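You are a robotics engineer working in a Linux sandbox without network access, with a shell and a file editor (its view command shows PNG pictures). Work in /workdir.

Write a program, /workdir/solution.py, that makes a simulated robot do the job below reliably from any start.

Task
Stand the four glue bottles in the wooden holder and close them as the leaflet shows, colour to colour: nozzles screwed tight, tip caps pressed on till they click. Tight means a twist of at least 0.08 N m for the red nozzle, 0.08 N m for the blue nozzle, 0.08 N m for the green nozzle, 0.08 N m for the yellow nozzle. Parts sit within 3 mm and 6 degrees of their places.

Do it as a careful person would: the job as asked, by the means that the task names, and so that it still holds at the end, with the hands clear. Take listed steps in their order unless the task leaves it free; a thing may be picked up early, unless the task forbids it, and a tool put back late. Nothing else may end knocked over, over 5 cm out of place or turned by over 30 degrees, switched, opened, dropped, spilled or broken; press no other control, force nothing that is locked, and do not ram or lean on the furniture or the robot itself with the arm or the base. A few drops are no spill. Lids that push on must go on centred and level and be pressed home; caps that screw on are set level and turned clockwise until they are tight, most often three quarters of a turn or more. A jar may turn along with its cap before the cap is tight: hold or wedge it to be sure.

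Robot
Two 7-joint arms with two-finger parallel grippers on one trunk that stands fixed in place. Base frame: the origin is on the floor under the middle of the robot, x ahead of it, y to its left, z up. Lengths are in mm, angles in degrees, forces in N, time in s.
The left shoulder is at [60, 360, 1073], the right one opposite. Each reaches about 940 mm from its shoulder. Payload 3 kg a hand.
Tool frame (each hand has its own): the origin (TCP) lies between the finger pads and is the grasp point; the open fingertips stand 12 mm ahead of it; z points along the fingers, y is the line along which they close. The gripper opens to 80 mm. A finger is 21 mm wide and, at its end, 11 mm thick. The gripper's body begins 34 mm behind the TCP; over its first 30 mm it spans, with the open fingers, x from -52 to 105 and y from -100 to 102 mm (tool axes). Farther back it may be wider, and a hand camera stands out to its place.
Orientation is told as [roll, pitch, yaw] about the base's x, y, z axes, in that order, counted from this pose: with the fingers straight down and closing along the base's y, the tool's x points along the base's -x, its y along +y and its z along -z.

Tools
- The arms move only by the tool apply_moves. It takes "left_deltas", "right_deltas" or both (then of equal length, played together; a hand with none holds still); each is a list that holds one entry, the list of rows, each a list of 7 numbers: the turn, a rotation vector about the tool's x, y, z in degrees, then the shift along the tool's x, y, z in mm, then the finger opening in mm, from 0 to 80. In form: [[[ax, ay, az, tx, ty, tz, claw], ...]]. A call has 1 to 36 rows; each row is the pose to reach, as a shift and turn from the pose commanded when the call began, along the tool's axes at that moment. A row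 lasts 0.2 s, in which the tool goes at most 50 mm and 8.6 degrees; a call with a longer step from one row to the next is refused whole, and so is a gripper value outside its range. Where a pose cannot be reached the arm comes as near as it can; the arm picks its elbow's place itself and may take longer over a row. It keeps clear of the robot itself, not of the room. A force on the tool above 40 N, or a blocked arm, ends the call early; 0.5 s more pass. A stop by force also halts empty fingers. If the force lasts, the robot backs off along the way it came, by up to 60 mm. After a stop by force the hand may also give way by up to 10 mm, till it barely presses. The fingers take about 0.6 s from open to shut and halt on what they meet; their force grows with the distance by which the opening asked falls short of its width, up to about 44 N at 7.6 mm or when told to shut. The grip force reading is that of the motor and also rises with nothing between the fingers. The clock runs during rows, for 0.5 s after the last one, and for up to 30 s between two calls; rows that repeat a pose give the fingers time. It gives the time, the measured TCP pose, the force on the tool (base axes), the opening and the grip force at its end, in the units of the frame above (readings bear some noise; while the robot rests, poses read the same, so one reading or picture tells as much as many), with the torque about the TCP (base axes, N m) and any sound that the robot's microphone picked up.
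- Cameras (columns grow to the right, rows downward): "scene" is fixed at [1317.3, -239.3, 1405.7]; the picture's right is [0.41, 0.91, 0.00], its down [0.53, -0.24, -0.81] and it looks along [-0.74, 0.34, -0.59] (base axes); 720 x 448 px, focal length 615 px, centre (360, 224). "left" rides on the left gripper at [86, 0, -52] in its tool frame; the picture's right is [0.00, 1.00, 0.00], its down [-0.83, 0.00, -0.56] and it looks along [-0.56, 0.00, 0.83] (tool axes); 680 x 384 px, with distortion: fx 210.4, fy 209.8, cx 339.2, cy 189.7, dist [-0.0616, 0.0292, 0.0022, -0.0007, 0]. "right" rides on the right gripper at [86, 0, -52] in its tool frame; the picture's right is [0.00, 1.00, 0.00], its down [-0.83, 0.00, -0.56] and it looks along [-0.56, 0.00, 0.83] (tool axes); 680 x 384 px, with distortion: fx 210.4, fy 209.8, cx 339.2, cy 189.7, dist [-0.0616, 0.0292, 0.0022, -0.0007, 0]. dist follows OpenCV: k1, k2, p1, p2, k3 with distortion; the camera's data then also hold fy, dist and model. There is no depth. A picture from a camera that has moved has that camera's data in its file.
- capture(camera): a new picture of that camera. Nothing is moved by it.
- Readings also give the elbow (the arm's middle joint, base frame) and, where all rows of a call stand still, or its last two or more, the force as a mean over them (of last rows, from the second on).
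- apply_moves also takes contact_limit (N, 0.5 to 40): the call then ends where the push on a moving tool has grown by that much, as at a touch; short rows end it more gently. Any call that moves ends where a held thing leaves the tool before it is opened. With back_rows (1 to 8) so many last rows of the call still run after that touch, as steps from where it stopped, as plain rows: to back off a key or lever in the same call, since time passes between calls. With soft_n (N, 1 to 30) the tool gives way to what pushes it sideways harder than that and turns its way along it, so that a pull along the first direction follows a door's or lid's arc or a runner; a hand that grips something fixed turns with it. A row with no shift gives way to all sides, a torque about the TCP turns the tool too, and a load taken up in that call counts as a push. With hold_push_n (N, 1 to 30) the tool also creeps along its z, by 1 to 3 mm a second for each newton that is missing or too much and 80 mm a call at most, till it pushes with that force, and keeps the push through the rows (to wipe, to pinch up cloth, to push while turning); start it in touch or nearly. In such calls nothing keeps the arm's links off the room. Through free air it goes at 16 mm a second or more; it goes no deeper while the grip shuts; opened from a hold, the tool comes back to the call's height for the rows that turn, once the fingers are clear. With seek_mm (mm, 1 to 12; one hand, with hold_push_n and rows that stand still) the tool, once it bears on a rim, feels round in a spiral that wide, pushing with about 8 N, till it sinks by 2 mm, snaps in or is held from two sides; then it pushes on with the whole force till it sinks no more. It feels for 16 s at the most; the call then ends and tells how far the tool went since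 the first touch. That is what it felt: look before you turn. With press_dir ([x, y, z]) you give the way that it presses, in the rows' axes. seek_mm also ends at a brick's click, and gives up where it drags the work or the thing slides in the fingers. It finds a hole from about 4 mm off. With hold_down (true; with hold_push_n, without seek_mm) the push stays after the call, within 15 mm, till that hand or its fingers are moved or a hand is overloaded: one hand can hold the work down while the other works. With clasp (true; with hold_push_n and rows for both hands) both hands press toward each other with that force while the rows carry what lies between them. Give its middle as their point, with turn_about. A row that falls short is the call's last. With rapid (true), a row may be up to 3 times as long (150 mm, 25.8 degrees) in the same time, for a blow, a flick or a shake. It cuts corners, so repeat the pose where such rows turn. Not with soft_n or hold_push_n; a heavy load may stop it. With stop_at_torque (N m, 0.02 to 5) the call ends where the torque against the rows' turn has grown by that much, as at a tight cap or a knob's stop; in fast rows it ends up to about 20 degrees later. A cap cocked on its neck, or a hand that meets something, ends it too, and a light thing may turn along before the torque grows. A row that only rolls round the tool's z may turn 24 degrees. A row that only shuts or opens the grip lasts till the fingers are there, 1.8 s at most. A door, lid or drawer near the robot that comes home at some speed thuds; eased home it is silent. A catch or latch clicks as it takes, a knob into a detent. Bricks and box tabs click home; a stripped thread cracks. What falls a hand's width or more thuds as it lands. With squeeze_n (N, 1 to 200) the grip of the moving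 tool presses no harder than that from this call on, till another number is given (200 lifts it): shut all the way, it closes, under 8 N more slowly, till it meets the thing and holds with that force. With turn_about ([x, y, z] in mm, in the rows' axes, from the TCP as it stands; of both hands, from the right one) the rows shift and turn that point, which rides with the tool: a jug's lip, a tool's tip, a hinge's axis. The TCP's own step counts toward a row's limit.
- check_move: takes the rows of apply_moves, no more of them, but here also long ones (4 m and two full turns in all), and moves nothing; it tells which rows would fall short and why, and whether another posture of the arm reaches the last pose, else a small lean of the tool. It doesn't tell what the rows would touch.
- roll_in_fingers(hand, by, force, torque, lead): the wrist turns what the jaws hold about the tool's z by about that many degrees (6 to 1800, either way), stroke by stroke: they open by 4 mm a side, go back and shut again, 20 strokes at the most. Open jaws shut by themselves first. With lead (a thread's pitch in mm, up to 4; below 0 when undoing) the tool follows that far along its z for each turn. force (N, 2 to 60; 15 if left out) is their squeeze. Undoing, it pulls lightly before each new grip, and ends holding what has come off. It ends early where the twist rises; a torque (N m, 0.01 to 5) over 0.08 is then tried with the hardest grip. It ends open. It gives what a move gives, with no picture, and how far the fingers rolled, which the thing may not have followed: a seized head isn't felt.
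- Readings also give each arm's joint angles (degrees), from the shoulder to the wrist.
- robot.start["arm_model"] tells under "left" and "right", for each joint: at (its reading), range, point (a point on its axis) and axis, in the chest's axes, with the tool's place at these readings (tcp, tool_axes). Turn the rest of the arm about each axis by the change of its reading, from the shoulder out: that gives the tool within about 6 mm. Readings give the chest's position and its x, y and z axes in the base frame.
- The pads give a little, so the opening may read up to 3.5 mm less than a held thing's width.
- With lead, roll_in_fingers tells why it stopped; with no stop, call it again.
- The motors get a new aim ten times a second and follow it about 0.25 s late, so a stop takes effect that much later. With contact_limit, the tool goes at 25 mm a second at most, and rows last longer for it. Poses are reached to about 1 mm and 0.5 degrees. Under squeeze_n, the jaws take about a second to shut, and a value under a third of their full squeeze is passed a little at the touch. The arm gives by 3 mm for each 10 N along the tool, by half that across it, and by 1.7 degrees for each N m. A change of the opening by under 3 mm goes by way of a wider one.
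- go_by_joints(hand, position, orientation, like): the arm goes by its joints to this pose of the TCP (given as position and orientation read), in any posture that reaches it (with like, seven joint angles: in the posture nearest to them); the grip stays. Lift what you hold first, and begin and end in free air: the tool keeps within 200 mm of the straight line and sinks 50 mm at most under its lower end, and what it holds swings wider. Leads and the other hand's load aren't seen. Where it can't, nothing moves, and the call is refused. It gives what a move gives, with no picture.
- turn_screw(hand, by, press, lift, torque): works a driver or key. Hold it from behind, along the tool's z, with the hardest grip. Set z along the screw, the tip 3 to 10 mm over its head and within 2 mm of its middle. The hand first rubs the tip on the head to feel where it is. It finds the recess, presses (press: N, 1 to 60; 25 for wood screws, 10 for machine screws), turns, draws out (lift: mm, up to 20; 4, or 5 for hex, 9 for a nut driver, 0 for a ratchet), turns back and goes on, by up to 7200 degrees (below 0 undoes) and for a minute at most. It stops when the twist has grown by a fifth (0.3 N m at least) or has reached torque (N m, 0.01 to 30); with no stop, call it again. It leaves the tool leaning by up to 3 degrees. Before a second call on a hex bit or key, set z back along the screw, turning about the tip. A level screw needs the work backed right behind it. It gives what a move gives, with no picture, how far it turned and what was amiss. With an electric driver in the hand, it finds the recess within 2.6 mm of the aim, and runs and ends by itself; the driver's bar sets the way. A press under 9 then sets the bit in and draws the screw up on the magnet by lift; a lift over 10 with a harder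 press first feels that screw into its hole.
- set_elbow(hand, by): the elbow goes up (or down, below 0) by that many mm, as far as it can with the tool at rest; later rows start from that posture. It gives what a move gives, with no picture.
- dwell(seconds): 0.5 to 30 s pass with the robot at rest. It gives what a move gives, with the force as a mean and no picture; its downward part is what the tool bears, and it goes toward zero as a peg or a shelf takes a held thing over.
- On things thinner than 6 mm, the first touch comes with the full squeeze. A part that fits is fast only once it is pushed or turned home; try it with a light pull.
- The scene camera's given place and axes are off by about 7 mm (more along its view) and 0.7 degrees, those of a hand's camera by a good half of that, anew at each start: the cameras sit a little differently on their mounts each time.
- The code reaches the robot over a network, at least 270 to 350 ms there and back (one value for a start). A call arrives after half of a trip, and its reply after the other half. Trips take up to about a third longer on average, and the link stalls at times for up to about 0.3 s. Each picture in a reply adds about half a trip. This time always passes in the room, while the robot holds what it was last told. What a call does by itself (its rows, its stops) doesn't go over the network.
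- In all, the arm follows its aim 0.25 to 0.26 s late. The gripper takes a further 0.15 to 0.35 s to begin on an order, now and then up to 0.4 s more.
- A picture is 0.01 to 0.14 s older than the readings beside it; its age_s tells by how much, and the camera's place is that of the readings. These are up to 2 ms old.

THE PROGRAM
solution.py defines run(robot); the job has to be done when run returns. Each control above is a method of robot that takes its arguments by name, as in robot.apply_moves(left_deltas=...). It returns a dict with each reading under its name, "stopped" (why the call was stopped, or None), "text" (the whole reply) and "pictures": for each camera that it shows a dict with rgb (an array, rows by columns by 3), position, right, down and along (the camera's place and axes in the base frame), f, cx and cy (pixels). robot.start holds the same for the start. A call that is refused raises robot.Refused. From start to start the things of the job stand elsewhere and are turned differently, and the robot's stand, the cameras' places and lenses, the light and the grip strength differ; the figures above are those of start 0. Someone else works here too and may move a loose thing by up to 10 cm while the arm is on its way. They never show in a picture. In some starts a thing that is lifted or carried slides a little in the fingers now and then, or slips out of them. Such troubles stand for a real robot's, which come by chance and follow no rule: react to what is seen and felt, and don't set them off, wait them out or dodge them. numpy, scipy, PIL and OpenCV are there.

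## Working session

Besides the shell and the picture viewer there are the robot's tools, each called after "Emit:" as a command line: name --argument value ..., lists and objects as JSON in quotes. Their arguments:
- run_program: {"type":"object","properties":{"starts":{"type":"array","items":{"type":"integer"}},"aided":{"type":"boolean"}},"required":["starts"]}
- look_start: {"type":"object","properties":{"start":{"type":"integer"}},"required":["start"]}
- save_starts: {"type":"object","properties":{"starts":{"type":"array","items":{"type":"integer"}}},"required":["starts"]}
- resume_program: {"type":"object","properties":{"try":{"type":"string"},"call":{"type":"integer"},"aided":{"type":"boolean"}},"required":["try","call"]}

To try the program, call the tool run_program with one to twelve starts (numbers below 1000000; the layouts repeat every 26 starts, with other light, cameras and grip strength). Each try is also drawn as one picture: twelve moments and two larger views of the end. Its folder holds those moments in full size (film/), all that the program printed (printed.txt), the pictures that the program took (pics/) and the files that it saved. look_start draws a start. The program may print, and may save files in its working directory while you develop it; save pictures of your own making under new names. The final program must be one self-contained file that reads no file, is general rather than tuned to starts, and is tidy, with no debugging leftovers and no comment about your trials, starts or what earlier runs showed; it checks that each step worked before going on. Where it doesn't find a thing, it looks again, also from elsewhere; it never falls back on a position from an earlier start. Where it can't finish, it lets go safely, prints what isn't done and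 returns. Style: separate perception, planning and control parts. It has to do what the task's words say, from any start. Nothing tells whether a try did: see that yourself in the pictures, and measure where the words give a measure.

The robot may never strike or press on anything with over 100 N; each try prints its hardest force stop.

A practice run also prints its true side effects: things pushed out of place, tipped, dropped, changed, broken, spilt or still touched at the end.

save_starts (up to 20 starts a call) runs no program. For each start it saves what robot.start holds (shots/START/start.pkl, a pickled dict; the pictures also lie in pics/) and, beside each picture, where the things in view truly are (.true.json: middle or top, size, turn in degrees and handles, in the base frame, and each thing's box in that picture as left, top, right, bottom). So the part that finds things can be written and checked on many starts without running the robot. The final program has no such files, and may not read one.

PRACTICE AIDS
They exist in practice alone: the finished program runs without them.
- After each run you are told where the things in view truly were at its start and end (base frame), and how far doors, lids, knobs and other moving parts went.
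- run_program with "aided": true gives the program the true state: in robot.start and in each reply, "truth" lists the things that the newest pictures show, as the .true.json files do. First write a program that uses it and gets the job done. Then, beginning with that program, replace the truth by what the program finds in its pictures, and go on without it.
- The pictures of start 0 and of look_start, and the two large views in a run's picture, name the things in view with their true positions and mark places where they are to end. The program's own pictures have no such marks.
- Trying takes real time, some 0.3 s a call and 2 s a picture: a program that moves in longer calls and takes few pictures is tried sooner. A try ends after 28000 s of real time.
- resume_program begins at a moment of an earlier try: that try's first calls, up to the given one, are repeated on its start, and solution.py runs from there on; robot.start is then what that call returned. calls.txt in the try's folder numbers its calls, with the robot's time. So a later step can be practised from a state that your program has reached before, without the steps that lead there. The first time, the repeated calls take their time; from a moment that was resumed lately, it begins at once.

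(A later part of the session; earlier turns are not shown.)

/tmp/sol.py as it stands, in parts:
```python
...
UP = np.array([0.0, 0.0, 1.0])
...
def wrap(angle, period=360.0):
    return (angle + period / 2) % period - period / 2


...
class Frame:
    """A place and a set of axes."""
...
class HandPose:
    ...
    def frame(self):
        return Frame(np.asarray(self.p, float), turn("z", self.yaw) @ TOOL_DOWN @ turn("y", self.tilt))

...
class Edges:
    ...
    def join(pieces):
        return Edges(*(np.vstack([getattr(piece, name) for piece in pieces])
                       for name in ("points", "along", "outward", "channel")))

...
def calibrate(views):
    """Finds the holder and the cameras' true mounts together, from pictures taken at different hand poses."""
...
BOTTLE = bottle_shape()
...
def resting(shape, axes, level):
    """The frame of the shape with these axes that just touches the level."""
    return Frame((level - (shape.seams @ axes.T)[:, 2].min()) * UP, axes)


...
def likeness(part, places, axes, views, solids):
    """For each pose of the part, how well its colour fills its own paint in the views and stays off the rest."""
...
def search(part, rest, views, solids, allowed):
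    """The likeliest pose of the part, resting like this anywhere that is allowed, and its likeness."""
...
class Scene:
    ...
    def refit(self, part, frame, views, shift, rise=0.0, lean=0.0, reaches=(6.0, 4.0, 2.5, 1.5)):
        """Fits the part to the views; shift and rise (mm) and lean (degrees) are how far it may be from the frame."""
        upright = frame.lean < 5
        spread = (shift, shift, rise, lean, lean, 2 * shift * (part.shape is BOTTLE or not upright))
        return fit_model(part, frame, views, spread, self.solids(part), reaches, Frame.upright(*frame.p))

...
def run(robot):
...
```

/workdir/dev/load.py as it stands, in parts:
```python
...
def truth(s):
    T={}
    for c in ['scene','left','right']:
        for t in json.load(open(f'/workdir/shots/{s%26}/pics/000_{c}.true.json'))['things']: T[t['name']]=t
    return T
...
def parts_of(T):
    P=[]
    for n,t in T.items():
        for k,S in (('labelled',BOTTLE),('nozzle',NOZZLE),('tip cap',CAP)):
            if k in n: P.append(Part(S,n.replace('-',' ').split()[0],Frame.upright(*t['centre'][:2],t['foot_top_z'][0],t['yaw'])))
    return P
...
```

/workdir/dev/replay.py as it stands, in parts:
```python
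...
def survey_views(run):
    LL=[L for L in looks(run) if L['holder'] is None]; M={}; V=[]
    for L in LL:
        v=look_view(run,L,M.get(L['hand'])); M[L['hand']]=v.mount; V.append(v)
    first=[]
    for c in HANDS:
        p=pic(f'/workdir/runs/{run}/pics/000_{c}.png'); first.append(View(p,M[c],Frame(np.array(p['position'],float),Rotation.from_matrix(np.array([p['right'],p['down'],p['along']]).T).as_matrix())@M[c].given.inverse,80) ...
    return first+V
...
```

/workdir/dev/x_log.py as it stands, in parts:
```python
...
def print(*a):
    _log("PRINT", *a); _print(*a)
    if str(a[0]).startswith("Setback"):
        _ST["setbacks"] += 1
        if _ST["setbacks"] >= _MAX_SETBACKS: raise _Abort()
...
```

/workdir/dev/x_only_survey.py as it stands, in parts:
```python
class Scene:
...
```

Emit:
run_program --starts '[26,28,29,30,32,33,35,36,37,38]' --aided true

```text
start 26: the program ran to its end; ended at 42 s after 26 calls; force stops 0; side effects: none; picture: runs/022_start26/film.png
truly, at the start (base frame, mm): red-labelled glue bottle middle [848.0, -36.0, 793.0], turned -161.0 degrees; blue-labelled glue bottle middle [694.0, 163.0, 793.0], turned -19.0 degrees; green-labelled glue bottle middle [818.0, 171.0, 793.0], turned -178.0 degrees; yellow-labelled glue bottle middle [544.0, 186.0, 793.0], turned -48.0 degrees; red nozzle middle [790.0, 268.0, 757.0], turned 127.0 degrees; red tip cap middle [607.0, -49.0, 752.0], turned 135.0 degrees; blue nozzle middle [507.0, -16.0, 757.0], turned 128.0 degrees; blue tip cap middle [877.0, 101.0, 752.0], turned 20.0 degrees; green nozzle middle [653.0, -45.0, 757.0], turned 170.0 degrees; green tip cap middle [473.0, 55.0, 752.0], turned -75.0 degrees; yellow nozzle middle [676.0, -95.0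, 757.0], turned -76.0 degrees; yellow tip cap middle [535.0, -73.0, 752.0], turned -58.0 degrees; glue bottle leaflet middle [753.0, 416.0, 873.0], turned -2.0 degrees
truly, at the end (base frame, mm): red-labelled glue bottle middle [848.0, -36.0, 793.0], turned -161.0 degrees; blue-labelled glue bottle middle [694.0, 163.0, 793.0], turned -19.0 degrees; green-labelled glue bottle middle [818.0, 171.0, 793.0], turned -178.0 degrees; yellow-labelled glue bottle middle [544.0, 186.0, 793.0], turned -48.0 degrees; red nozzle middle [790.0, 268.0, 757.0], turned 127.0 degrees; red tip cap middle [607.0, -49.0, 752.0], turned 135.0 degrees; blue nozzle middle [507.0, -16.0, 757.0], turned 128.0 degrees; blue tip cap middle [877.0, 101.0, 752.0], turned 20.0 degrees; green nozzle middle [653.0, -45.0, 757.0], turned 170.0 degrees; green tip cap middle [473.0, 55.0, 752.0], turned -75.0 degrees; yellow nozzle middle [676.0, -95.0, 757.0], turned -76.0 degrees; yellow tip cap middle [535.0, -73.0, 752.0], turned -58.0 degrees; yellow pouch bundle middle [935.0, 80.0, 748.0], turned -4.0 degrees; glue bottle leaflet middle [753.0, 416.0, 873.0], turned -2.0 degrees; white pouch bundle middle [935.0, -55.0, 748.0], turned 3.0 degrees; pink pouch bundle middle [935.0, 215.0, 748.0], turned 2.0 degrees
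aborted

start 28: the program ran to its end; ended at 44 s after 26 calls; force stops 0; side effects: none; picture: runs/022_start28/film.png
truly, at the start (base frame, mm): red-labelled glue bottle middle [738.0, 18.0, 793.0], turned -38.0 degrees; blue-labelled glue bottle middle [630.0, 45.0, 793.0], turned -47.0 degrees; green-labelled glue bottle middle [636.0, -275.0, 793.0], turned -176.0 degrees; yellow-labelled glue bottle middle [571.0, 112.0, 793.0], turned -164.0 degrees; red nozzle middle [784.0, -120.0, 757.0], turned -179.0 degrees; red tip cap middle [692.0, -6.0, 752.0], turned 9.0 degrees; blue nozzle middle [491.0, -131.0, 757.0], turned -124.0 degrees; blue tip cap middle [503.0, -220.0, 752.0], turned -162.0 degrees; green nozzle middle [401.0, -115.0, 757.0], turned -39.0 degrees; green tip cap middle [493.0, 84.0, 752.0], turned 21.0 degrees; yellow nozzle middle [424.0, -162.0, 757.0], turned -26.0 degrees; yellow tip cap middle [574.0, -240.0, 752.0], turned -107.0 degrees; white pouch bundle middle [693.0, -346.0, 748.0], turned -42.0 degrees; yellow pouch bundle middle [788.0, -251.0, 748.0], turned -49.0 degrees; pink pouch bundle middle [884.0, -155.0, 748.0], turned -43.0 degrees; glue bottle leaflet middle [841.0, 164.0, 873.0], turned -50.0 degrees
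truly, at the end (base frame, mm): red-labelled glue bottle middle [738.0, 18.0, 793.0], turned -38.0 degrees; blue-labelled glue bottle middle [630.0, 45.0, 793.0], turned -47.0 degrees; green-labelled glue bottle middle [636.0, -275.0, 793.0], turned -176.0 degrees; yellow-labelled glue bottle middle [571.0, 112.0, 793.0], turned -164.0 degrees; red nozzle middle [784.0, -120.0, 757.0], turned -179.0 degrees; red tip cap middle [692.0, -6.0, 752.0], turned 9.0 degrees; blue nozzle middle [491.0, -131.0, 757.0], turned -124.0 degrees; blue tip cap middle [503.0, -220.0, 752.0], turned -162.0 degrees; green nozzle middle [401.0, -115.0, 757.0], turned -39.0 degrees; green tip cap middle [493.0, 84.0, 752.0], turned 21.0 degrees; yellow nozzle middle [424.0, -162.0, 757.0], turned -26.0 degrees; yellow tip cap middle [574.0, -240.0, 752.0], turned -107.0 degrees; glue bottle leaflet middle [841.0, 164.0, 873.0], turned -50.0 degrees; yellow pouch bundle middle [788.0, -251.0, 748.0], turned -49.0 degrees; white pouch bundle middle [693.0, -346.0, 748.0], turned -42.0 degrees; pink pouch bundle middle [884.0, -155.0, 748.0], turned -43.0 degrees
aborted

start 29: the program ran to its end; ended at 44 s after 26 calls; force stops 0; side effects: none; picture: runs/022_start29/film.png
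truly, at the start (base frame, mm): red-labelled glue bottle middle [594.0, 188.0, 793.0], turned 7.0 degrees; blue-labelled glue bottle middle [394.0, 197.0, 793.0], turned 136.0 degrees; green-labelled glue bottle middle [693.0, 157.0, 793.0], turned 67.0 degrees; yellow-labelled glue bottle middle [613.0, 252.0, 793.0], turned -174.0 degrees; red nozzle middle [464.0, 214.0, 757.0], turned -158.0 degrees; red tip cap middle [400.0, -109.0, 752.0], turned -138.0 degrees; blue nozzle middle [523.0, 171.0, 757.0], turned -81.0 degrees; blue tip cap middle [439.0, -33.0, 752.0], turned 134.0 degrees; green nozzle middle [335.0, 263.0, 757.0], turned -108.0 degrees; green tip cap middle [580.0, -39.0, 752.0], turned -104.0 degrees; yellow nozzle middle [465.0, 139.0, 757.0], turned -126.0 degrees; yellow tip cap middle [525.0, -30.0, 752.0], turned -8.0 degrees; glue bottle leaflet middle [535.0, 404.0, 873.0], turned -2.0 degrees; pink pouch bundle middle [785.0, 215.0, 748.0], turned 2.0 degrees; yellow pouch bundle middle [785.0, 80.0, 748.0], turned -4.0 degrees
truly, at the end (base frame, mm): red-labelled glue bottle middle [594.0, 188.0, 793.0], turned 7.0 degrees; blue-labelled glue bottle middle [394.0, 197.0, 793.0], turned 136.0 degrees; green-labelled glue bottle middle [693.0, 157.0, 793.0], turned 67.0 degrees; yellow-labelled glue bottle middle [613.0, 252.0, 793.0], turned -174.0 degrees; red nozzle middle [464.0, 214.0, 757.0], turned -158.0 degrees; red tip cap middle [400.0, -109.0, 752.0], turned -138.0 degrees; blue nozzle middle [523.0, 171.0, 757.0], turned -81.0 degrees; blue tip cap middle [439.0, -33.0, 752.0], turned 134.0 degrees; green nozzle middle [335.0, 263.0, 757.0], turned -108.0 degrees; green tip cap middle [580.0, -39.0, 752.0], turned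 -104.0 degrees; yellow nozzle middle [465.0, 139.0, 757.0], turned -126.0 degrees; yellow tip cap middle [525.0, -30.0, 752.0], turned -8.0 degrees; glue bottle leaflet middle [535.0, 404.0, 873.0], turned -2.0 degrees; yellow pouch bundle middle [785.0, 80.0, 748.0], turned -4.0 degrees; white pouch bundle middle [785.0, -55.0, 748.0], turned 3.0 degrees; pink pouch bundle middle [785.0, 215.0, 748.0], turned 2.0 degrees
aborted

start 30: the program ran to its end; ended at 44 s after 26 calls; force stops 0; side effects: none; picture: runs/022_start30/film.png
truly, at the start (base frame, mm): red-labelled glue bottle middle [712.0, 98.0, 793.0], turned 150.0 degrees; blue-labelled glue bottle middle [560.0, -117.0, 793.0], turned -41.0 degrees; green-labelled glue bottle middle [908.0, -121.0, 793.0], turned 75.0 degrees; yellow-labelled glue bottle middle [496.0, -11.0, 793.0], turned 42.0 degrees; red nozzle middle [863.0, 51.0, 757.0], turned 39.0 degrees; red tip cap middle [775.0, 3.0, 752.0], turned -35.0 degrees; blue nozzle middle [642.0, -188.0, 757.0], turned -73.0 degrees; blue tip cap middle [499.0, -127.0, 752.0], turned 162.0 degrees; green nozzle middle [786.0, -296.0, 757.0], turned 115.0 degrees; green tip cap middle [803.0, 62.0, 752.0], turned -68.0 degrees; yellow nozzle middle [697.0, -270.0, 757.0], turned 180.0 degrees; yellow tip cap middle [841.0, -225.0, 752.0], turned 33.0 degrees; glue bottle leaflet middle [988.0, 168.0, 873.0], turned -45.0 degrees; white pouch bundle middle [834.0, -346.0, 748.0], turned -42.0 degrees
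truly, at the end (base frame, mm): red-labelled glue bottle middle [712.0, 98.0, 793.0], turned 150.0 degrees; blue-labelled glue bottle middle [560.0, -117.0, 793.0], turned -41.0 degrees; green-labelled glue bottle middle [908.0, -121.0, 793.0], turned 75.0 degrees; yellow-labelled glue bottle middle [496.0, -11.0, 793.0], turned 42.0 degrees; red nozzle middle [863.0, 51.0, 757.0], turned 39.0 degrees; red tip cap middle [775.0, 3.0, 752.0], turned -35.0 degrees; blue nozzle middle [642.0, -188.0, 757.0], turned -73.0 degrees; blue tip cap middle [499.0, -127.0, 752.0], turned 162.0 degrees; green nozzle middle [786.0, -296.0, 757.0], turned 115.0 degrees; green tip cap middle [803.0, 62.0, 752.0], turned -68.0 degrees; yellow nozzle middle [697.0, -270.0, 757.0], turned 180.0 degrees; yellow tip cap middle [841.0, -225.0, 752.0], turned 33.0 degrees; glue bottle leaflet middle [988.0, 168.0, 873.0], turned -45.0 degrees; yellow pouch bundle middle [930.0, -251.0, 748.0], turned -49.0 degrees; white pouch bundle middle [834.0, -346.0, 748.0], turned -42.0 degrees; pink pouch bundle middle [1025.0, -155.0, 748.0], turned -43.0 degrees
aborted

start 32: the program ran to its end; ended at 45 s after 26 calls; force stops 0; side effects: none; picture: runs/022_start32/film.png
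truly, at the start (base frame, mm): red-labelled glue bottle middle [552.0, 209.0, 793.0], turned -28.0 degrees; blue-labelled glue bottle middle [361.0, 297.0, 793.0], turned 95.0 degrees; green-labelled glue bottle middle [646.0, 238.0, 793.0], turned 165.0 degrees; yellow-labelled glue bottle middle [542.0, 280.0, 793.0], turned -174.0 degrees; red nozzle middle [379.0, 219.0, 757.0], turned -30.0 degrees; red tip cap middle [452.0, -4.0, 752.0], turned -75.0 degrees; blue nozzle middle [445.0, -58.0, 757.0], turned 75.0 degrees; blue tip cap middle [485.0, 228.0, 752.0], turned -138.0 degrees; green nozzle middle [460.0, 282.0, 757.0], turned 51.0 degrees; green tip cap middle [309.0, 200.0, 752.0], turned 125.0 degrees; yellow nozzle middle [627.0, -49.0, 757.0], turned 34.0 degrees; yellow tip cap middle [426.0, 231.0, 752.0], turned -94.0 degrees; glue bottle leaflet middle [465.0, 454.0, 873.0], turned 0.0 degrees; white pouch bundle middle [735.0, -5.0, 748.0], turned 3.0 degrees; yellow pouch bundle middle [735.0, 130.0, 748.0], turned -4.0 degrees
truly, at the end (base frame, mm): red-labelled glue bottle middle [552.0, 209.0, 793.0], turned -28.0 degrees; blue-labelled glue bottle middle [361.0, 297.0, 793.0], turned 95.0 degrees; green-labelled glue bottle middle [646.0, 238.0, 793.0], turned 165.0 degrees; yellow-labelled glue bottle middle [542.0, 280.0, 793.0], turned -174.0 degrees; red nozzle middle [379.0, 219.0, 757.0], turned -30.0 degrees; red tip cap middle [452.0, -4.0, 752.0], turned -75.0 degrees; blue nozzle middle [445.0, -58.0, 757.0], turned 75.0 degrees; blue tip cap middle [485.0, 228.0, 752.0], turned -138.0 degrees; green nozzle middle [460.0, 282.0, 757.0], turned 51.0 degrees; green tip cap middle [309.0, 200.0, 752.0], turned 125.0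 degrees; yellow nozzle middle [627.0, -49.0, 757.0], turned 34.0 degrees; yellow tip cap middle [426.0, 231.0, 752.0], turned -94.0 degrees; glue bottle leaflet middle [465.0, 454.0, 873.0], turned 0.0 degrees; yellow pouch bundle middle [735.0, 130.0, 748.0], turned -4.0 degrees; white pouch bundle middle [735.0, -5.0, 748.0], turned 3.0 degrees; pink pouch bundle middle [735.0, 265.0, 748.0], turned 2.0 degrees
aborted

start 33: the program ran to its end; ended at 45 s after 26 calls; force stops 0; side effects: none; picture: runs/022_start33/film.png
truly, at the start (base frame, mm): red-labelled glue bottle middle [462.0, -67.0, 793.0], turned -167.0 degrees; blue-labelled glue bottle middle [383.0, 265.0, 793.0], turned 1.0 degrees; green-labelled glue bottle middle [631.0, 193.0, 793.0], turned 12.0 degrees; yellow-labelled glue bottle middle [384.0, -44.0, 793.0], turned -120.0 degrees; red nozzle middle [570.0, -84.0, 757.0], turned 33.0 degrees; red tip cap middle [442.0, -2.0, 752.0], turned 87.0 degrees; blue nozzle middle [584.0, 250.0, 757.0], turned 47.0 degrees; blue tip cap middle [461.0, -115.0, 752.0], turned 116.0 degrees; green nozzle middle [289.0, -68.0, 757.0], turned -30.0 degrees; green tip cap middle [272.0, -9.0, 752.0], turned 123.0 degrees; yellow nozzle middle [639.0, -92.0, 757.0], turned 63.0 degrees; yellow tip cap middle [666.0, 31.0, 752.0], turned -133.0 degrees; glue bottle leaflet middle [488.0, 413.0, 873.0], turned 1.0 degrees; pink pouch bundle middle [735.0, 215.0, 748.0], turned 2.0 degrees; white pouch bundle middle [735.0, -55.0, 748.0], turned 3.0 degrees; yellow pouch bundle middle [735.0, 80.0, 748.0], turned -4.0 degrees
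truly, at the end (base frame, mm): red-labelled glue bottle middle [462.0, -67.0, 793.0], turned -167.0 degrees; blue-labelled glue bottle middle [383.0, 265.0, 793.0], turned 1.0 degrees; green-labelled glue bottle middle [631.0, 193.0, 793.0], turned 12.0 degrees; yellow-labelled glue bottle middle [384.0, -44.0, 793.0], turned -120.0 degrees; red nozzle middle [570.0, -84.0, 757.0], turned 33.0 degrees; red tip cap middle [442.0, -2.0, 752.0], turned 87.0 degrees; blue nozzle middle [584.0, 250.0, 757.0], turned 47.0 degrees; blue tip cap middle [461.0, -115.0, 752.0], turned 116.0 degrees; green nozzle middle [289.0, -68.0, 757.0], turned -30.0 degrees; green tip cap middle [272.0, -9.0, 752.0], turned 123.0 degrees; yellow nozzle middle [639.0, -92.0, 757.0], turned 63.0 degrees; yellow tip cap middle [666.0, 31.0, 752.0], turned -133.0 degrees; glue bottle leaflet middle [488.0, 413.0, 873.0], turned 1.0 degrees; white pouch bundle middle [735.0, -55.0, 748.0], turned 3.0 degrees; pink pouch bundle middle [735.0, 215.0, 748.0], turned 2.0 degrees
aborted

start 35: the program ran to its end; ended at 45 s after 26 calls; force stops 0; side effects: none; picture: runs/022_start35/film.png
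truly, at the start (base frame, mm): red-labelled glue bottle middle [656.0, 175.0, 793.0], turned 147.0 degrees; blue-labelled glue bottle middle [454.0, 228.0, 793.0], turned 69.0 degrees; green-labelled glue bottle middle [572.0, 157.0, 793.0], turned 125.0 degrees; yellow-labelled glue bottle middle [621.0, 260.0, 793.0], turned 177.0 degrees; red nozzle middle [439.0, -8.0, 757.0], turned -105.0 degrees; red tip cap middle [669.0, -40.0, 752.0], turned 177.0 degrees; blue nozzle middle [718.0, -71.0, 757.0], turned 139.0 degrees; blue tip cap middle [653.0, -89.0, 752.0], turned 106.0 degrees; green nozzle middle [812.0, -71.0, 757.0], turned 58.0 degrees; green tip cap middle [488.0, -94.0, 752.0], turned -133.0 degrees; yellow nozzle middle [539.0, 271.0, 757.0], turned -76.0 degrees; yellow tip cap middle [492.0, -13.0, 752.0], turned 94.0 degrees; glue bottle leaflet middle [611.0, 420.0, 873.0], turned 2.0 degrees; white pouch bundle middle [885.0, -55.0, 748.0], turned 3.0 degrees; pink pouch bundle middle [885.0, 215.0, 748.0], turned 2.0 degrees
truly, at the end (base frame, mm): red-labelled glue bottle middle [656.0, 175.0, 793.0], turned 147.0 degrees; blue-labelled glue bottle middle [454.0, 228.0, 793.0], turned 69.0 degrees; green-labelled glue bottle middle [572.0, 157.0, 793.0], turned 125.0 degrees; yellow-labelled glue bottle middle [621.0, 260.0, 793.0], turned 177.0 degrees; red nozzle middle [439.0, -8.0, 757.0], turned -105.0 degrees; red tip cap middle [669.0, -40.0, 752.0], turned 177.0 degrees; blue nozzle middle [718.0, -71.0, 757.0], turned 139.0 degrees; blue tip cap middle [653.0, -89.0, 752.0], turned 106.0 degrees; green nozzle middle [812.0, -71.0, 757.0], turned 58.0 degrees; green tip cap middle [488.0, -94.0, 752.0], turned -133.0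 degrees; yellow nozzle middle [539.0, 271.0, 757.0], turned -76.0 degrees; yellow tip cap middle [492.0, -13.0, 752.0], turned 94.0 degrees; glue bottle leaflet middle [611.0, 420.0, 873.0], turned 2.0 degrees; yellow pouch bundle middle [885.0, 80.0, 748.0], turned -4.0 degrees; white pouch bundle middle [885.0, -55.0, 748.0], turned 3.0 degrees; pink pouch bundle middle [885.0, 215.0, 748.0], turned 2.0 degrees
aborted

start 36: the program ran to its end; ended at 42 s after 26 calls; force stops 0; side effects: none; picture: runs/022_start36/film.png
truly, at the start (base frame, mm): red-labelled glue bottle middle [720.0, -48.0, 793.0], turned -36.0 degrees; blue-labelled glue bottle middle [573.0, 133.0, 793.0], turned 116.0 degrees; green-labelled glue bottle middle [808.0, -94.0, 793.0], turned -113.0 degrees; yellow-labelled glue bottle middle [685.0, 78.0, 793.0], turned -48.0 degrees; red nozzle middle [361.0, -117.0, 757.0], turned 176.0 degrees; red tip cap middle [561.0, -214.0, 752.0], turned 24.0 degrees; blue nozzle middle [633.0, -267.0, 757.0], turned 64.0 degrees; blue tip cap middle [630.0, 30.0, 752.0], turned 132.0 degrees; green nozzle middle [489.0, 103.0, 757.0], turned 67.0 degrees; green tip cap middle [363.0, -47.0, 752.0], turned 70.0 degrees; yellow nozzle middle [483.0, -192.0, 757.0], turned -28.0 degrees; yellow tip cap middle [490.0, -135.0, 752.0], turned 15.0 degrees; glue bottle leaflet middle [863.0, 150.0, 873.0], turned -48.0 degrees; white pouch bundle middle [693.0, -346.0, 748.0], turned -42.0 degrees; yellow pouch bundle middle [788.0, -251.0, 748.0], turned -49.0 degrees; pink pouch bundle middle [884.0, -155.0, 748.0], turned -43.0 degrees
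truly, at the end (base frame, mm): red-labelled glue bottle middle [720.0, -48.0, 793.0], turned -36.0 degrees; blue-labelled glue bottle middle [573.0, 133.0, 793.0], turned 116.0 degrees; green-labelled glue bottle middle [808.0, -94.0, 793.0], turned -113.0 degrees; yellow-labelled glue bottle middle [685.0, 78.0, 793.0], turned -48.0 degrees; red nozzle middle [361.0, -117.0, 757.0], turned 176.0 degrees; red tip cap middle [561.0, -214.0, 752.0], turned 24.0 degrees; blue nozzle middle [633.0, -267.0, 757.0], turned 64.0 degrees; blue tip cap middle [630.0, 30.0, 752.0], turned 132.0 degrees; green nozzle middle [489.0, 103.0, 757.0], turned 67.0 degrees; green tip cap middle [363.0, -47.0, 752.0], turned 70.0 degrees; yellow nozzle middle [483.0, -192.0, 757.0], turned -28.0 degrees; yellow tip cap middle [490.0, -135.0, 752.0], turned 15.0 degrees; glue bottle leaflet middle [863.0, 150.0, 873.0], turned -48.0 degrees; yellow pouch bundle middle [788.0, -251.0, 748.0], turned -49.0 degrees; white pouch bundle middle [693.0, -346.0, 748.0], turned -42.0 degrees; pink pouch bundle middle [884.0, -155.0, 748.0], turned -43.0 degrees
aborted

start 37: the program ran to its end; ended at 41 s after 26 calls; force stops 0; side effects: none; picture: runs/022_start37/film.png
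truly, at the start (base frame, mm): red-labelled glue bottle middle [803.0, 31.0, 793.0], turned -172.0 degrees; blue-labelled glue bottle middle [807.0, 156.0, 793.0], turned 103.0 degrees; green-labelled glue bottle middle [602.0, 187.0, 793.0], turned 170.0 degrees; yellow-labelled glue bottle middle [525.0, -32.0, 793.0], turned 6.0 degrees; red nozzle middle [689.0, -99.0, 757.0], turned 156.0 degrees; red tip cap middle [695.0, 161.0, 752.0], turned -9.0 degrees; blue nozzle middle [770.0, -90.0, 757.0], turned 39.0 degrees; blue tip cap middle [557.0, -104.0, 752.0], turned 67.0 degrees; green nozzle middle [445.0, -54.0, 757.0], turned -35.0 degrees; green tip cap middle [507.0, 134.0, 752.0], turned 103.0 degrees; yellow nozzle middle [417.0, 171.0, 757.0], turned -51.0 degrees; yellow tip cap middle [465.0, -131.0, 752.0], turned 103.0 degrees; glue bottle leaflet middle [621.0, 343.0, 873.0], turned -6.0 degrees; pink pouch bundle middle [885.0, 215.0, 748.0], turned 2.0 degrees; yellow pouch bundle middle [885.0, 80.0, 748.0], turned -4.0 degrees; white pouch bundle middle [885.0, -55.0, 748.0], turned 3.0 degrees
truly, at the end (base frame, mm): red-labelled glue bottle middle [803.0, 31.0, 793.0], turned -172.0 degrees; blue-labelled glue bottle middle [807.0, 156.0, 793.0], turned 103.0 degrees; green-labelled glue bottle middle [602.0, 187.0, 793.0], turned 170.0 degrees; yellow-labelled glue bottle middle [525.0, -32.0, 793.0], turned 6.0 degrees; red nozzle middle [689.0, -99.0, 757.0], turned 156.0 degrees; red tip cap middle [695.0, 161.0, 752.0], turned -9.0 degrees; blue nozzle middle [770.0, -90.0, 757.0], turned 39.0 degrees; blue tip cap middle [557.0, -104.0, 752.0], turned 67.0 degrees; green nozzle middle [445.0, -54.0, 757.0], turned -35.0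 degrees; green tip cap middle [507.0, 134.0, 752.0], turned 103.0 degrees; yellow nozzle middle [417.0, 171.0, 757.0], turned -51.0 degrees; yellow tip cap middle [465.0, -131.0, 752.0], turned 103.0 degrees; glue bottle leaflet middle [621.0, 343.0, 873.0], turned -6.0 degrees; yellow pouch bundle middle [885.0, 80.0, 748.0], turned -4.0 degrees; white pouch bundle middle [885.0, -55.0, 748.0], turned 3.0 degrees; pink pouch bundle middle [885.0, 215.0, 748.0], turned 2.0 degrees
aborted

start 38: the program ran to its end; ended at 45 s after 26 calls; force stops 0; side effects: none; picture: runs/022_start38/film.png
truly, at the start (base frame, mm): red-labelled glue bottle middle [845.0, 259.0, 793.0], turned 49.0 degrees; blue-labelled glue bottle middle [505.0, 196.0, 793.0], turned 33.0 degrees; green-labelled glue bottle middle [686.0, 263.0, 793.0], turned -37.0 degrees; yellow-labelled glue bottle middle [829.0, 177.0, 793.0], turned 100.0 degrees; red nozzle middle [833.0, -37.0, 757.0], turned -10.0 degrees; red tip cap middle [723.0, 150.0, 752.0], turned 102.0 degrees; blue nozzle middle [561.0, -125.0, 757.0], turned 122.0 degrees; blue tip cap middle [618.0, -115.0, 752.0], turned 141.0 degrees; green nozzle middle [536.0, -70.0, 757.0], turned -23.0 degrees; green tip cap middle [681.0, -116.0, 752.0], turned 92.0 degrees; yellow nozzle middle [616.0, 264.0, 757.0], turned 39.0 degrees; yellow tip cap middle [742.0, -107.0, 752.0], turned 25.0 degrees; glue bottle leaflet middle [740.0, 417.0, 873.0], turned 0.0 degrees
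truly, at the end (base frame, mm): red-labelled glue bottle middle [845.0, 259.0, 793.0], turned 49.0 degrees; blue-labelled glue bottle middle [505.0, 196.0, 793.0], turned 33.0 degrees; green-labelled glue bottle middle [686.0, 263.0, 793.0], turned -37.0 degrees; yellow-labelled glue bottle middle [829.0, 177.0, 793.0], turned 100.0 degrees; red nozzle middle [833.0, -37.0, 757.0], turned -10.0 degrees; red tip cap middle [723.0, 150.0, 752.0], turned 102.0 degrees; blue nozzle middle [561.0, -125.0, 757.0], turned 122.0 degrees; blue tip cap middle [618.0, -115.0, 752.0], turned 141.0 degrees; green nozzle middle [536.0, -70.0, 757.0], turned -23.0 degrees; green tip cap middle [681.0, -116.0, 752.0], turned 92.0 degrees; yellow nozzle middle [616.0, 264.0, 757.0], turned 39.0 degrees; yellow tip cap middle [742.0, -107.0, 752.0], turned 25.0 degrees; glue bottle leaflet middle [740.0, 417.0, 873.0], turned 0.0 degrees; yellow pouch bundle middle [935.0, 80.0, 748.0], turned -4.0 degrees; white pouch bundle middle [935.0, -55.0, 748.0], turned 3.0 degrees; pink pouch bundle middle [935.0, 215.0, 748.0], turned 2.0 degrees
aborted
```

```bash
cd /workdir/dev && cat > b_find.py <<'E'
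from replay import *
from multiprocessing import Pool
def one(run):
    s=int(run.split('start')[1]); V=survey_views(run); t=time.process_time(); H=calibrate(V); t1=time.process_time(); S=Scene(H,V); inv=H.frame.inverse
    T={str(p):p for p in parts_of(truth(s))}
    for v in V:
        for p in parts_of({t['name']:t for t in getattr(v,'truth',None) or []}): T[str(p)]=p
    out=[]; worst=0
    for p in S.parts.values():
        if not p.frame: out.append(f'MISS {p}'); continue
        e=np.linalg.norm((p.frame.p-T[str(p)].frame.p)[:2]); y=abs(wrap(p.frame.yaw-T[str(p)].frame.yaw,180)) if p.shape is BOTTLE else 0
        if e>2.5 or y>4: out.append(f'{p} e{e:.1f} y{y:.0f}')
    B=[inv(b.corners) for b in S.boards]; Hp=[inv(b.corners) for b in S.heaps]
    return f"{run} {t1-t:.0f}+{time.process_time()-t1:.0f}s {out} boards "+' '.join(f"u{c[:,0].min():.0f}..{c[:,0].max():.0f} v{c[:,1].min():.0f}" for c in B)+' heaps '+' '.join(f"({c[:,0].min():.0f},{c[:,1].mean():.0f})" for c in Hp)
if __name__=='__main__':
    runs=sys.argv[1:] or sorted(os.path.basename(d) for p in ('015','017','022') for d in glob.glob(f'../runs/{p}_*'))
    with Pool(2,maxtasksperchild=2) as P:
        for r in P.imap(one,runs): print(r,flush=True)
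E
OMP_NUM_THREADS=1 timeout 570 python3 b_find.py
```

```text
015_start1 7+19s ['MISS yellow bottle'] boards u-277..682 v259 heaps (211,-28) (253,188) (-53,104)
015_start13 7+22s [] boards u-304..698 v239 heaps (236,-74) (202,154) (236,-10) (232,51)
015_start5 7+20s [] boards u-259..303 v223 heaps (218,173) (223,-27)
015_start8 7+17s ['MISS green bottle'] boards u-274..317 v250 heaps (226,179) (220,-110) (266,-0)
017_start14 6+15s [] boards u-300..305 v239 heaps (199,-114) (234,150) (229,-6) (245,60) (-158,67)
017_start15 6+15s [] boards u-313..307 v233 heaps (234,180) (213,-88)
017_start16 5+13s ['MISS green tip cap'] boards u-269..357 v223 heaps (214,-99) (220,178) (-179,-122)
017_start17 5+13s ['MISS blue bottle'] boards u-296..676 v251 heaps (247,199) (208,-108)
017_start18 5+15s [] boards u-256..311 v219 heaps (227,-112) (221,-7) (233,178)
017_start19 5+14s [] boards u-290..316 v250 heaps (218,-75) (234,169)
017_start20 5+16s [] boards u-310..293 v238 heaps (187,-119) (225,171) (227,26)
017_start21 5+16s ['MISS yellow bottle'] boards u-306..256 v197 heaps (189,-111) (214,34) (223,126)
017_start24 4+14s ['MISS yellow bottle'] boards u-305..318 v217 u70..265 v-230 heaps (227,157) (236,-80)
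017_start5 4+14s [] boards u-266..316 v219 heaps (224,174) (220,-40)
022_start26 4+14s [] boards u-220..396 v242 heaps (209,12) (272,127) (-55,-119) (240,180) (226,-156)
022_start28 4+14s [] boards u-285..278 v223 heaps (224,150) (199,8)
022_start29 5+15s ['MISS yellow bottle'] boards u-281..319 v229 heaps (204,-101) (218,183) (232,25) (51,-89) (25,-68)
022_start30 5+15s [] boards u-286..236 v254 heaps (204,-62)
022_start32 5+18s [] boards u-283..297 v237 heaps (218,-112) (230,-10)
022_start33 5+18s [] boards u-198..332 v244 heaps (242,54) (231,134) (194,-121) (123,-131)
022_start35 6+19s [] boards u-303..247 v248 heaps (217,-102) (221,164)
022_start36 6+19s [] boards u-273..301 v240 heaps (205,-40) (428,301) (229,122) (-65,124)
022_start37 5+18s [] boards u-293..321 v152 heaps (216,-118)
022_start38 5+18s [] boards u-242..394 v248 heaps (224,-104) (214,-17)
```

```bash
cd /workdir/dev && cat > p22.py <<'E'
from replay import *
for run,name in (('015_start1','yellow bottle'),('015_start8','green bottle'),('017_start16','green tip cap'),('017_start17','blue bottle'),('017_start21','yellow bottle'),('017_start24','yellow bottle'),('022_start29','yellow bottle')):
    s=int(run.split('start')[1]); V=survey_views(run); H=calibrate(V)
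    S=Scene.__new__(Scene); S.holder=H; S.table=H.table; P=parts_of(truth(s)); S.parts={(p.shape,p.colour):p for p in P}
    p=[q for q in P if str(q)==name][0]; true=Frame(p.frame.p*(1,1,0)+H.table*UP,p.frame.R)
    for solids,tag in ((H.solids,'holder only'),(S.solids(p),'all')):
        f,sc=search(p,resting(p.shape,np.eye(3),S.table),V,solids,lambda x:np.linalg.norm((x-H.frame.p)[:,:2],axis=1)<480)
        print(run,name,tag,'true',true.p,round(true.yaw),likeness(p,true.p[None],true.R[None],V,solids),'agr %.2f'%S.refit(p,true,V,4.).agreement,'| search',f.p,round(f.yaw),'%.2f'%sc,'agr %.2f'%S.refit(p,f,V,4.).agreement)
E
python3 p22.py
```

```text
015_start1 yellow bottle holder only true [727.   101.   740.33] -127 [0.66] agr 0.63 | search [ 822.24 -167.64  740.33] 145 0.71 agr 0.09
015_start1 yellow bottle all true [727.   101.   740.33] -127 [0.66] agr 0.63 | search [ 822.24 -167.64  740.33] 145 0.71 agr 0.09
015_start8 green bottle holder only true [669.   246.   739.45] -162 [0.33] agr 0.58 | search [590.47 332.42 739.45] 104 0.31 agr 0.08
015_start8 green bottle all true [669.   246.   739.45] -162 [0.33] agr 0.58 | search [590.47 332.42 739.45] 104 0.31 agr 0.08
017_start16 green tip cap holder only true [506.   -63.   739.45] -10 [0.78] agr 0.41 | search [503.73 -63.96 739.45] -11 0.81 agr 0.42
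017_start16 green tip cap all true [506.   -63.   739.45] -10 [0.78] agr 0.41 | search [503.73 -63.96 739.45] -11 0.81 agr 0.42
017_start17 blue bottle holder only true [418.  154.  739.9] 131 [0.25] agr 0.63 | search [535.03  11.71 739.9 ] -178 0.32 agr 0.12
017_start17 blue bottle all true [418.  154.  739.9] 131 [0.25] agr 0.63 | search [535.03  11.71 739.9 ] -178 0.32 agr 0.12
017_start21 yellow bottle holder only true [ 576.   -103.    740.44] 26 [0.57] agr 0.70 | search [ 828.61 -236.99  740.44] 150 0.62 agr 0.09
017_start21 yellow bottle all true [ 576.   -103.    740.44] 26 [0.57] agr 0.70 | search [ 828.61 -236.99  740.44] 150 0.62 agr 0.09
017_start24 yellow bottle holder only true [794.  -25.  739.5] 48 [0.86] agr 0.69 | search [786.23 -18.64 739.5 ] -24 0.73 agr 0.21
017_start24 yellow bottle all true [794.  -25.  739.5] 48 [0.86] agr 0.69 | search [786.23 -18.64 739.5 ] -24 0.73 agr 0.21
022_start29 yellow bottle holder only true [613.   252.   739.64] -174 [0.6] agr 0.72 | search [610.27 259.07 739.64] 40 0.57 agr 0.38
022_start29 yellow bottle all true [613.   252.   739.64] -174 [0.65] agr 0.72 | search [610.04 259.39 739.64] 42 0.57 agr 0.34
```

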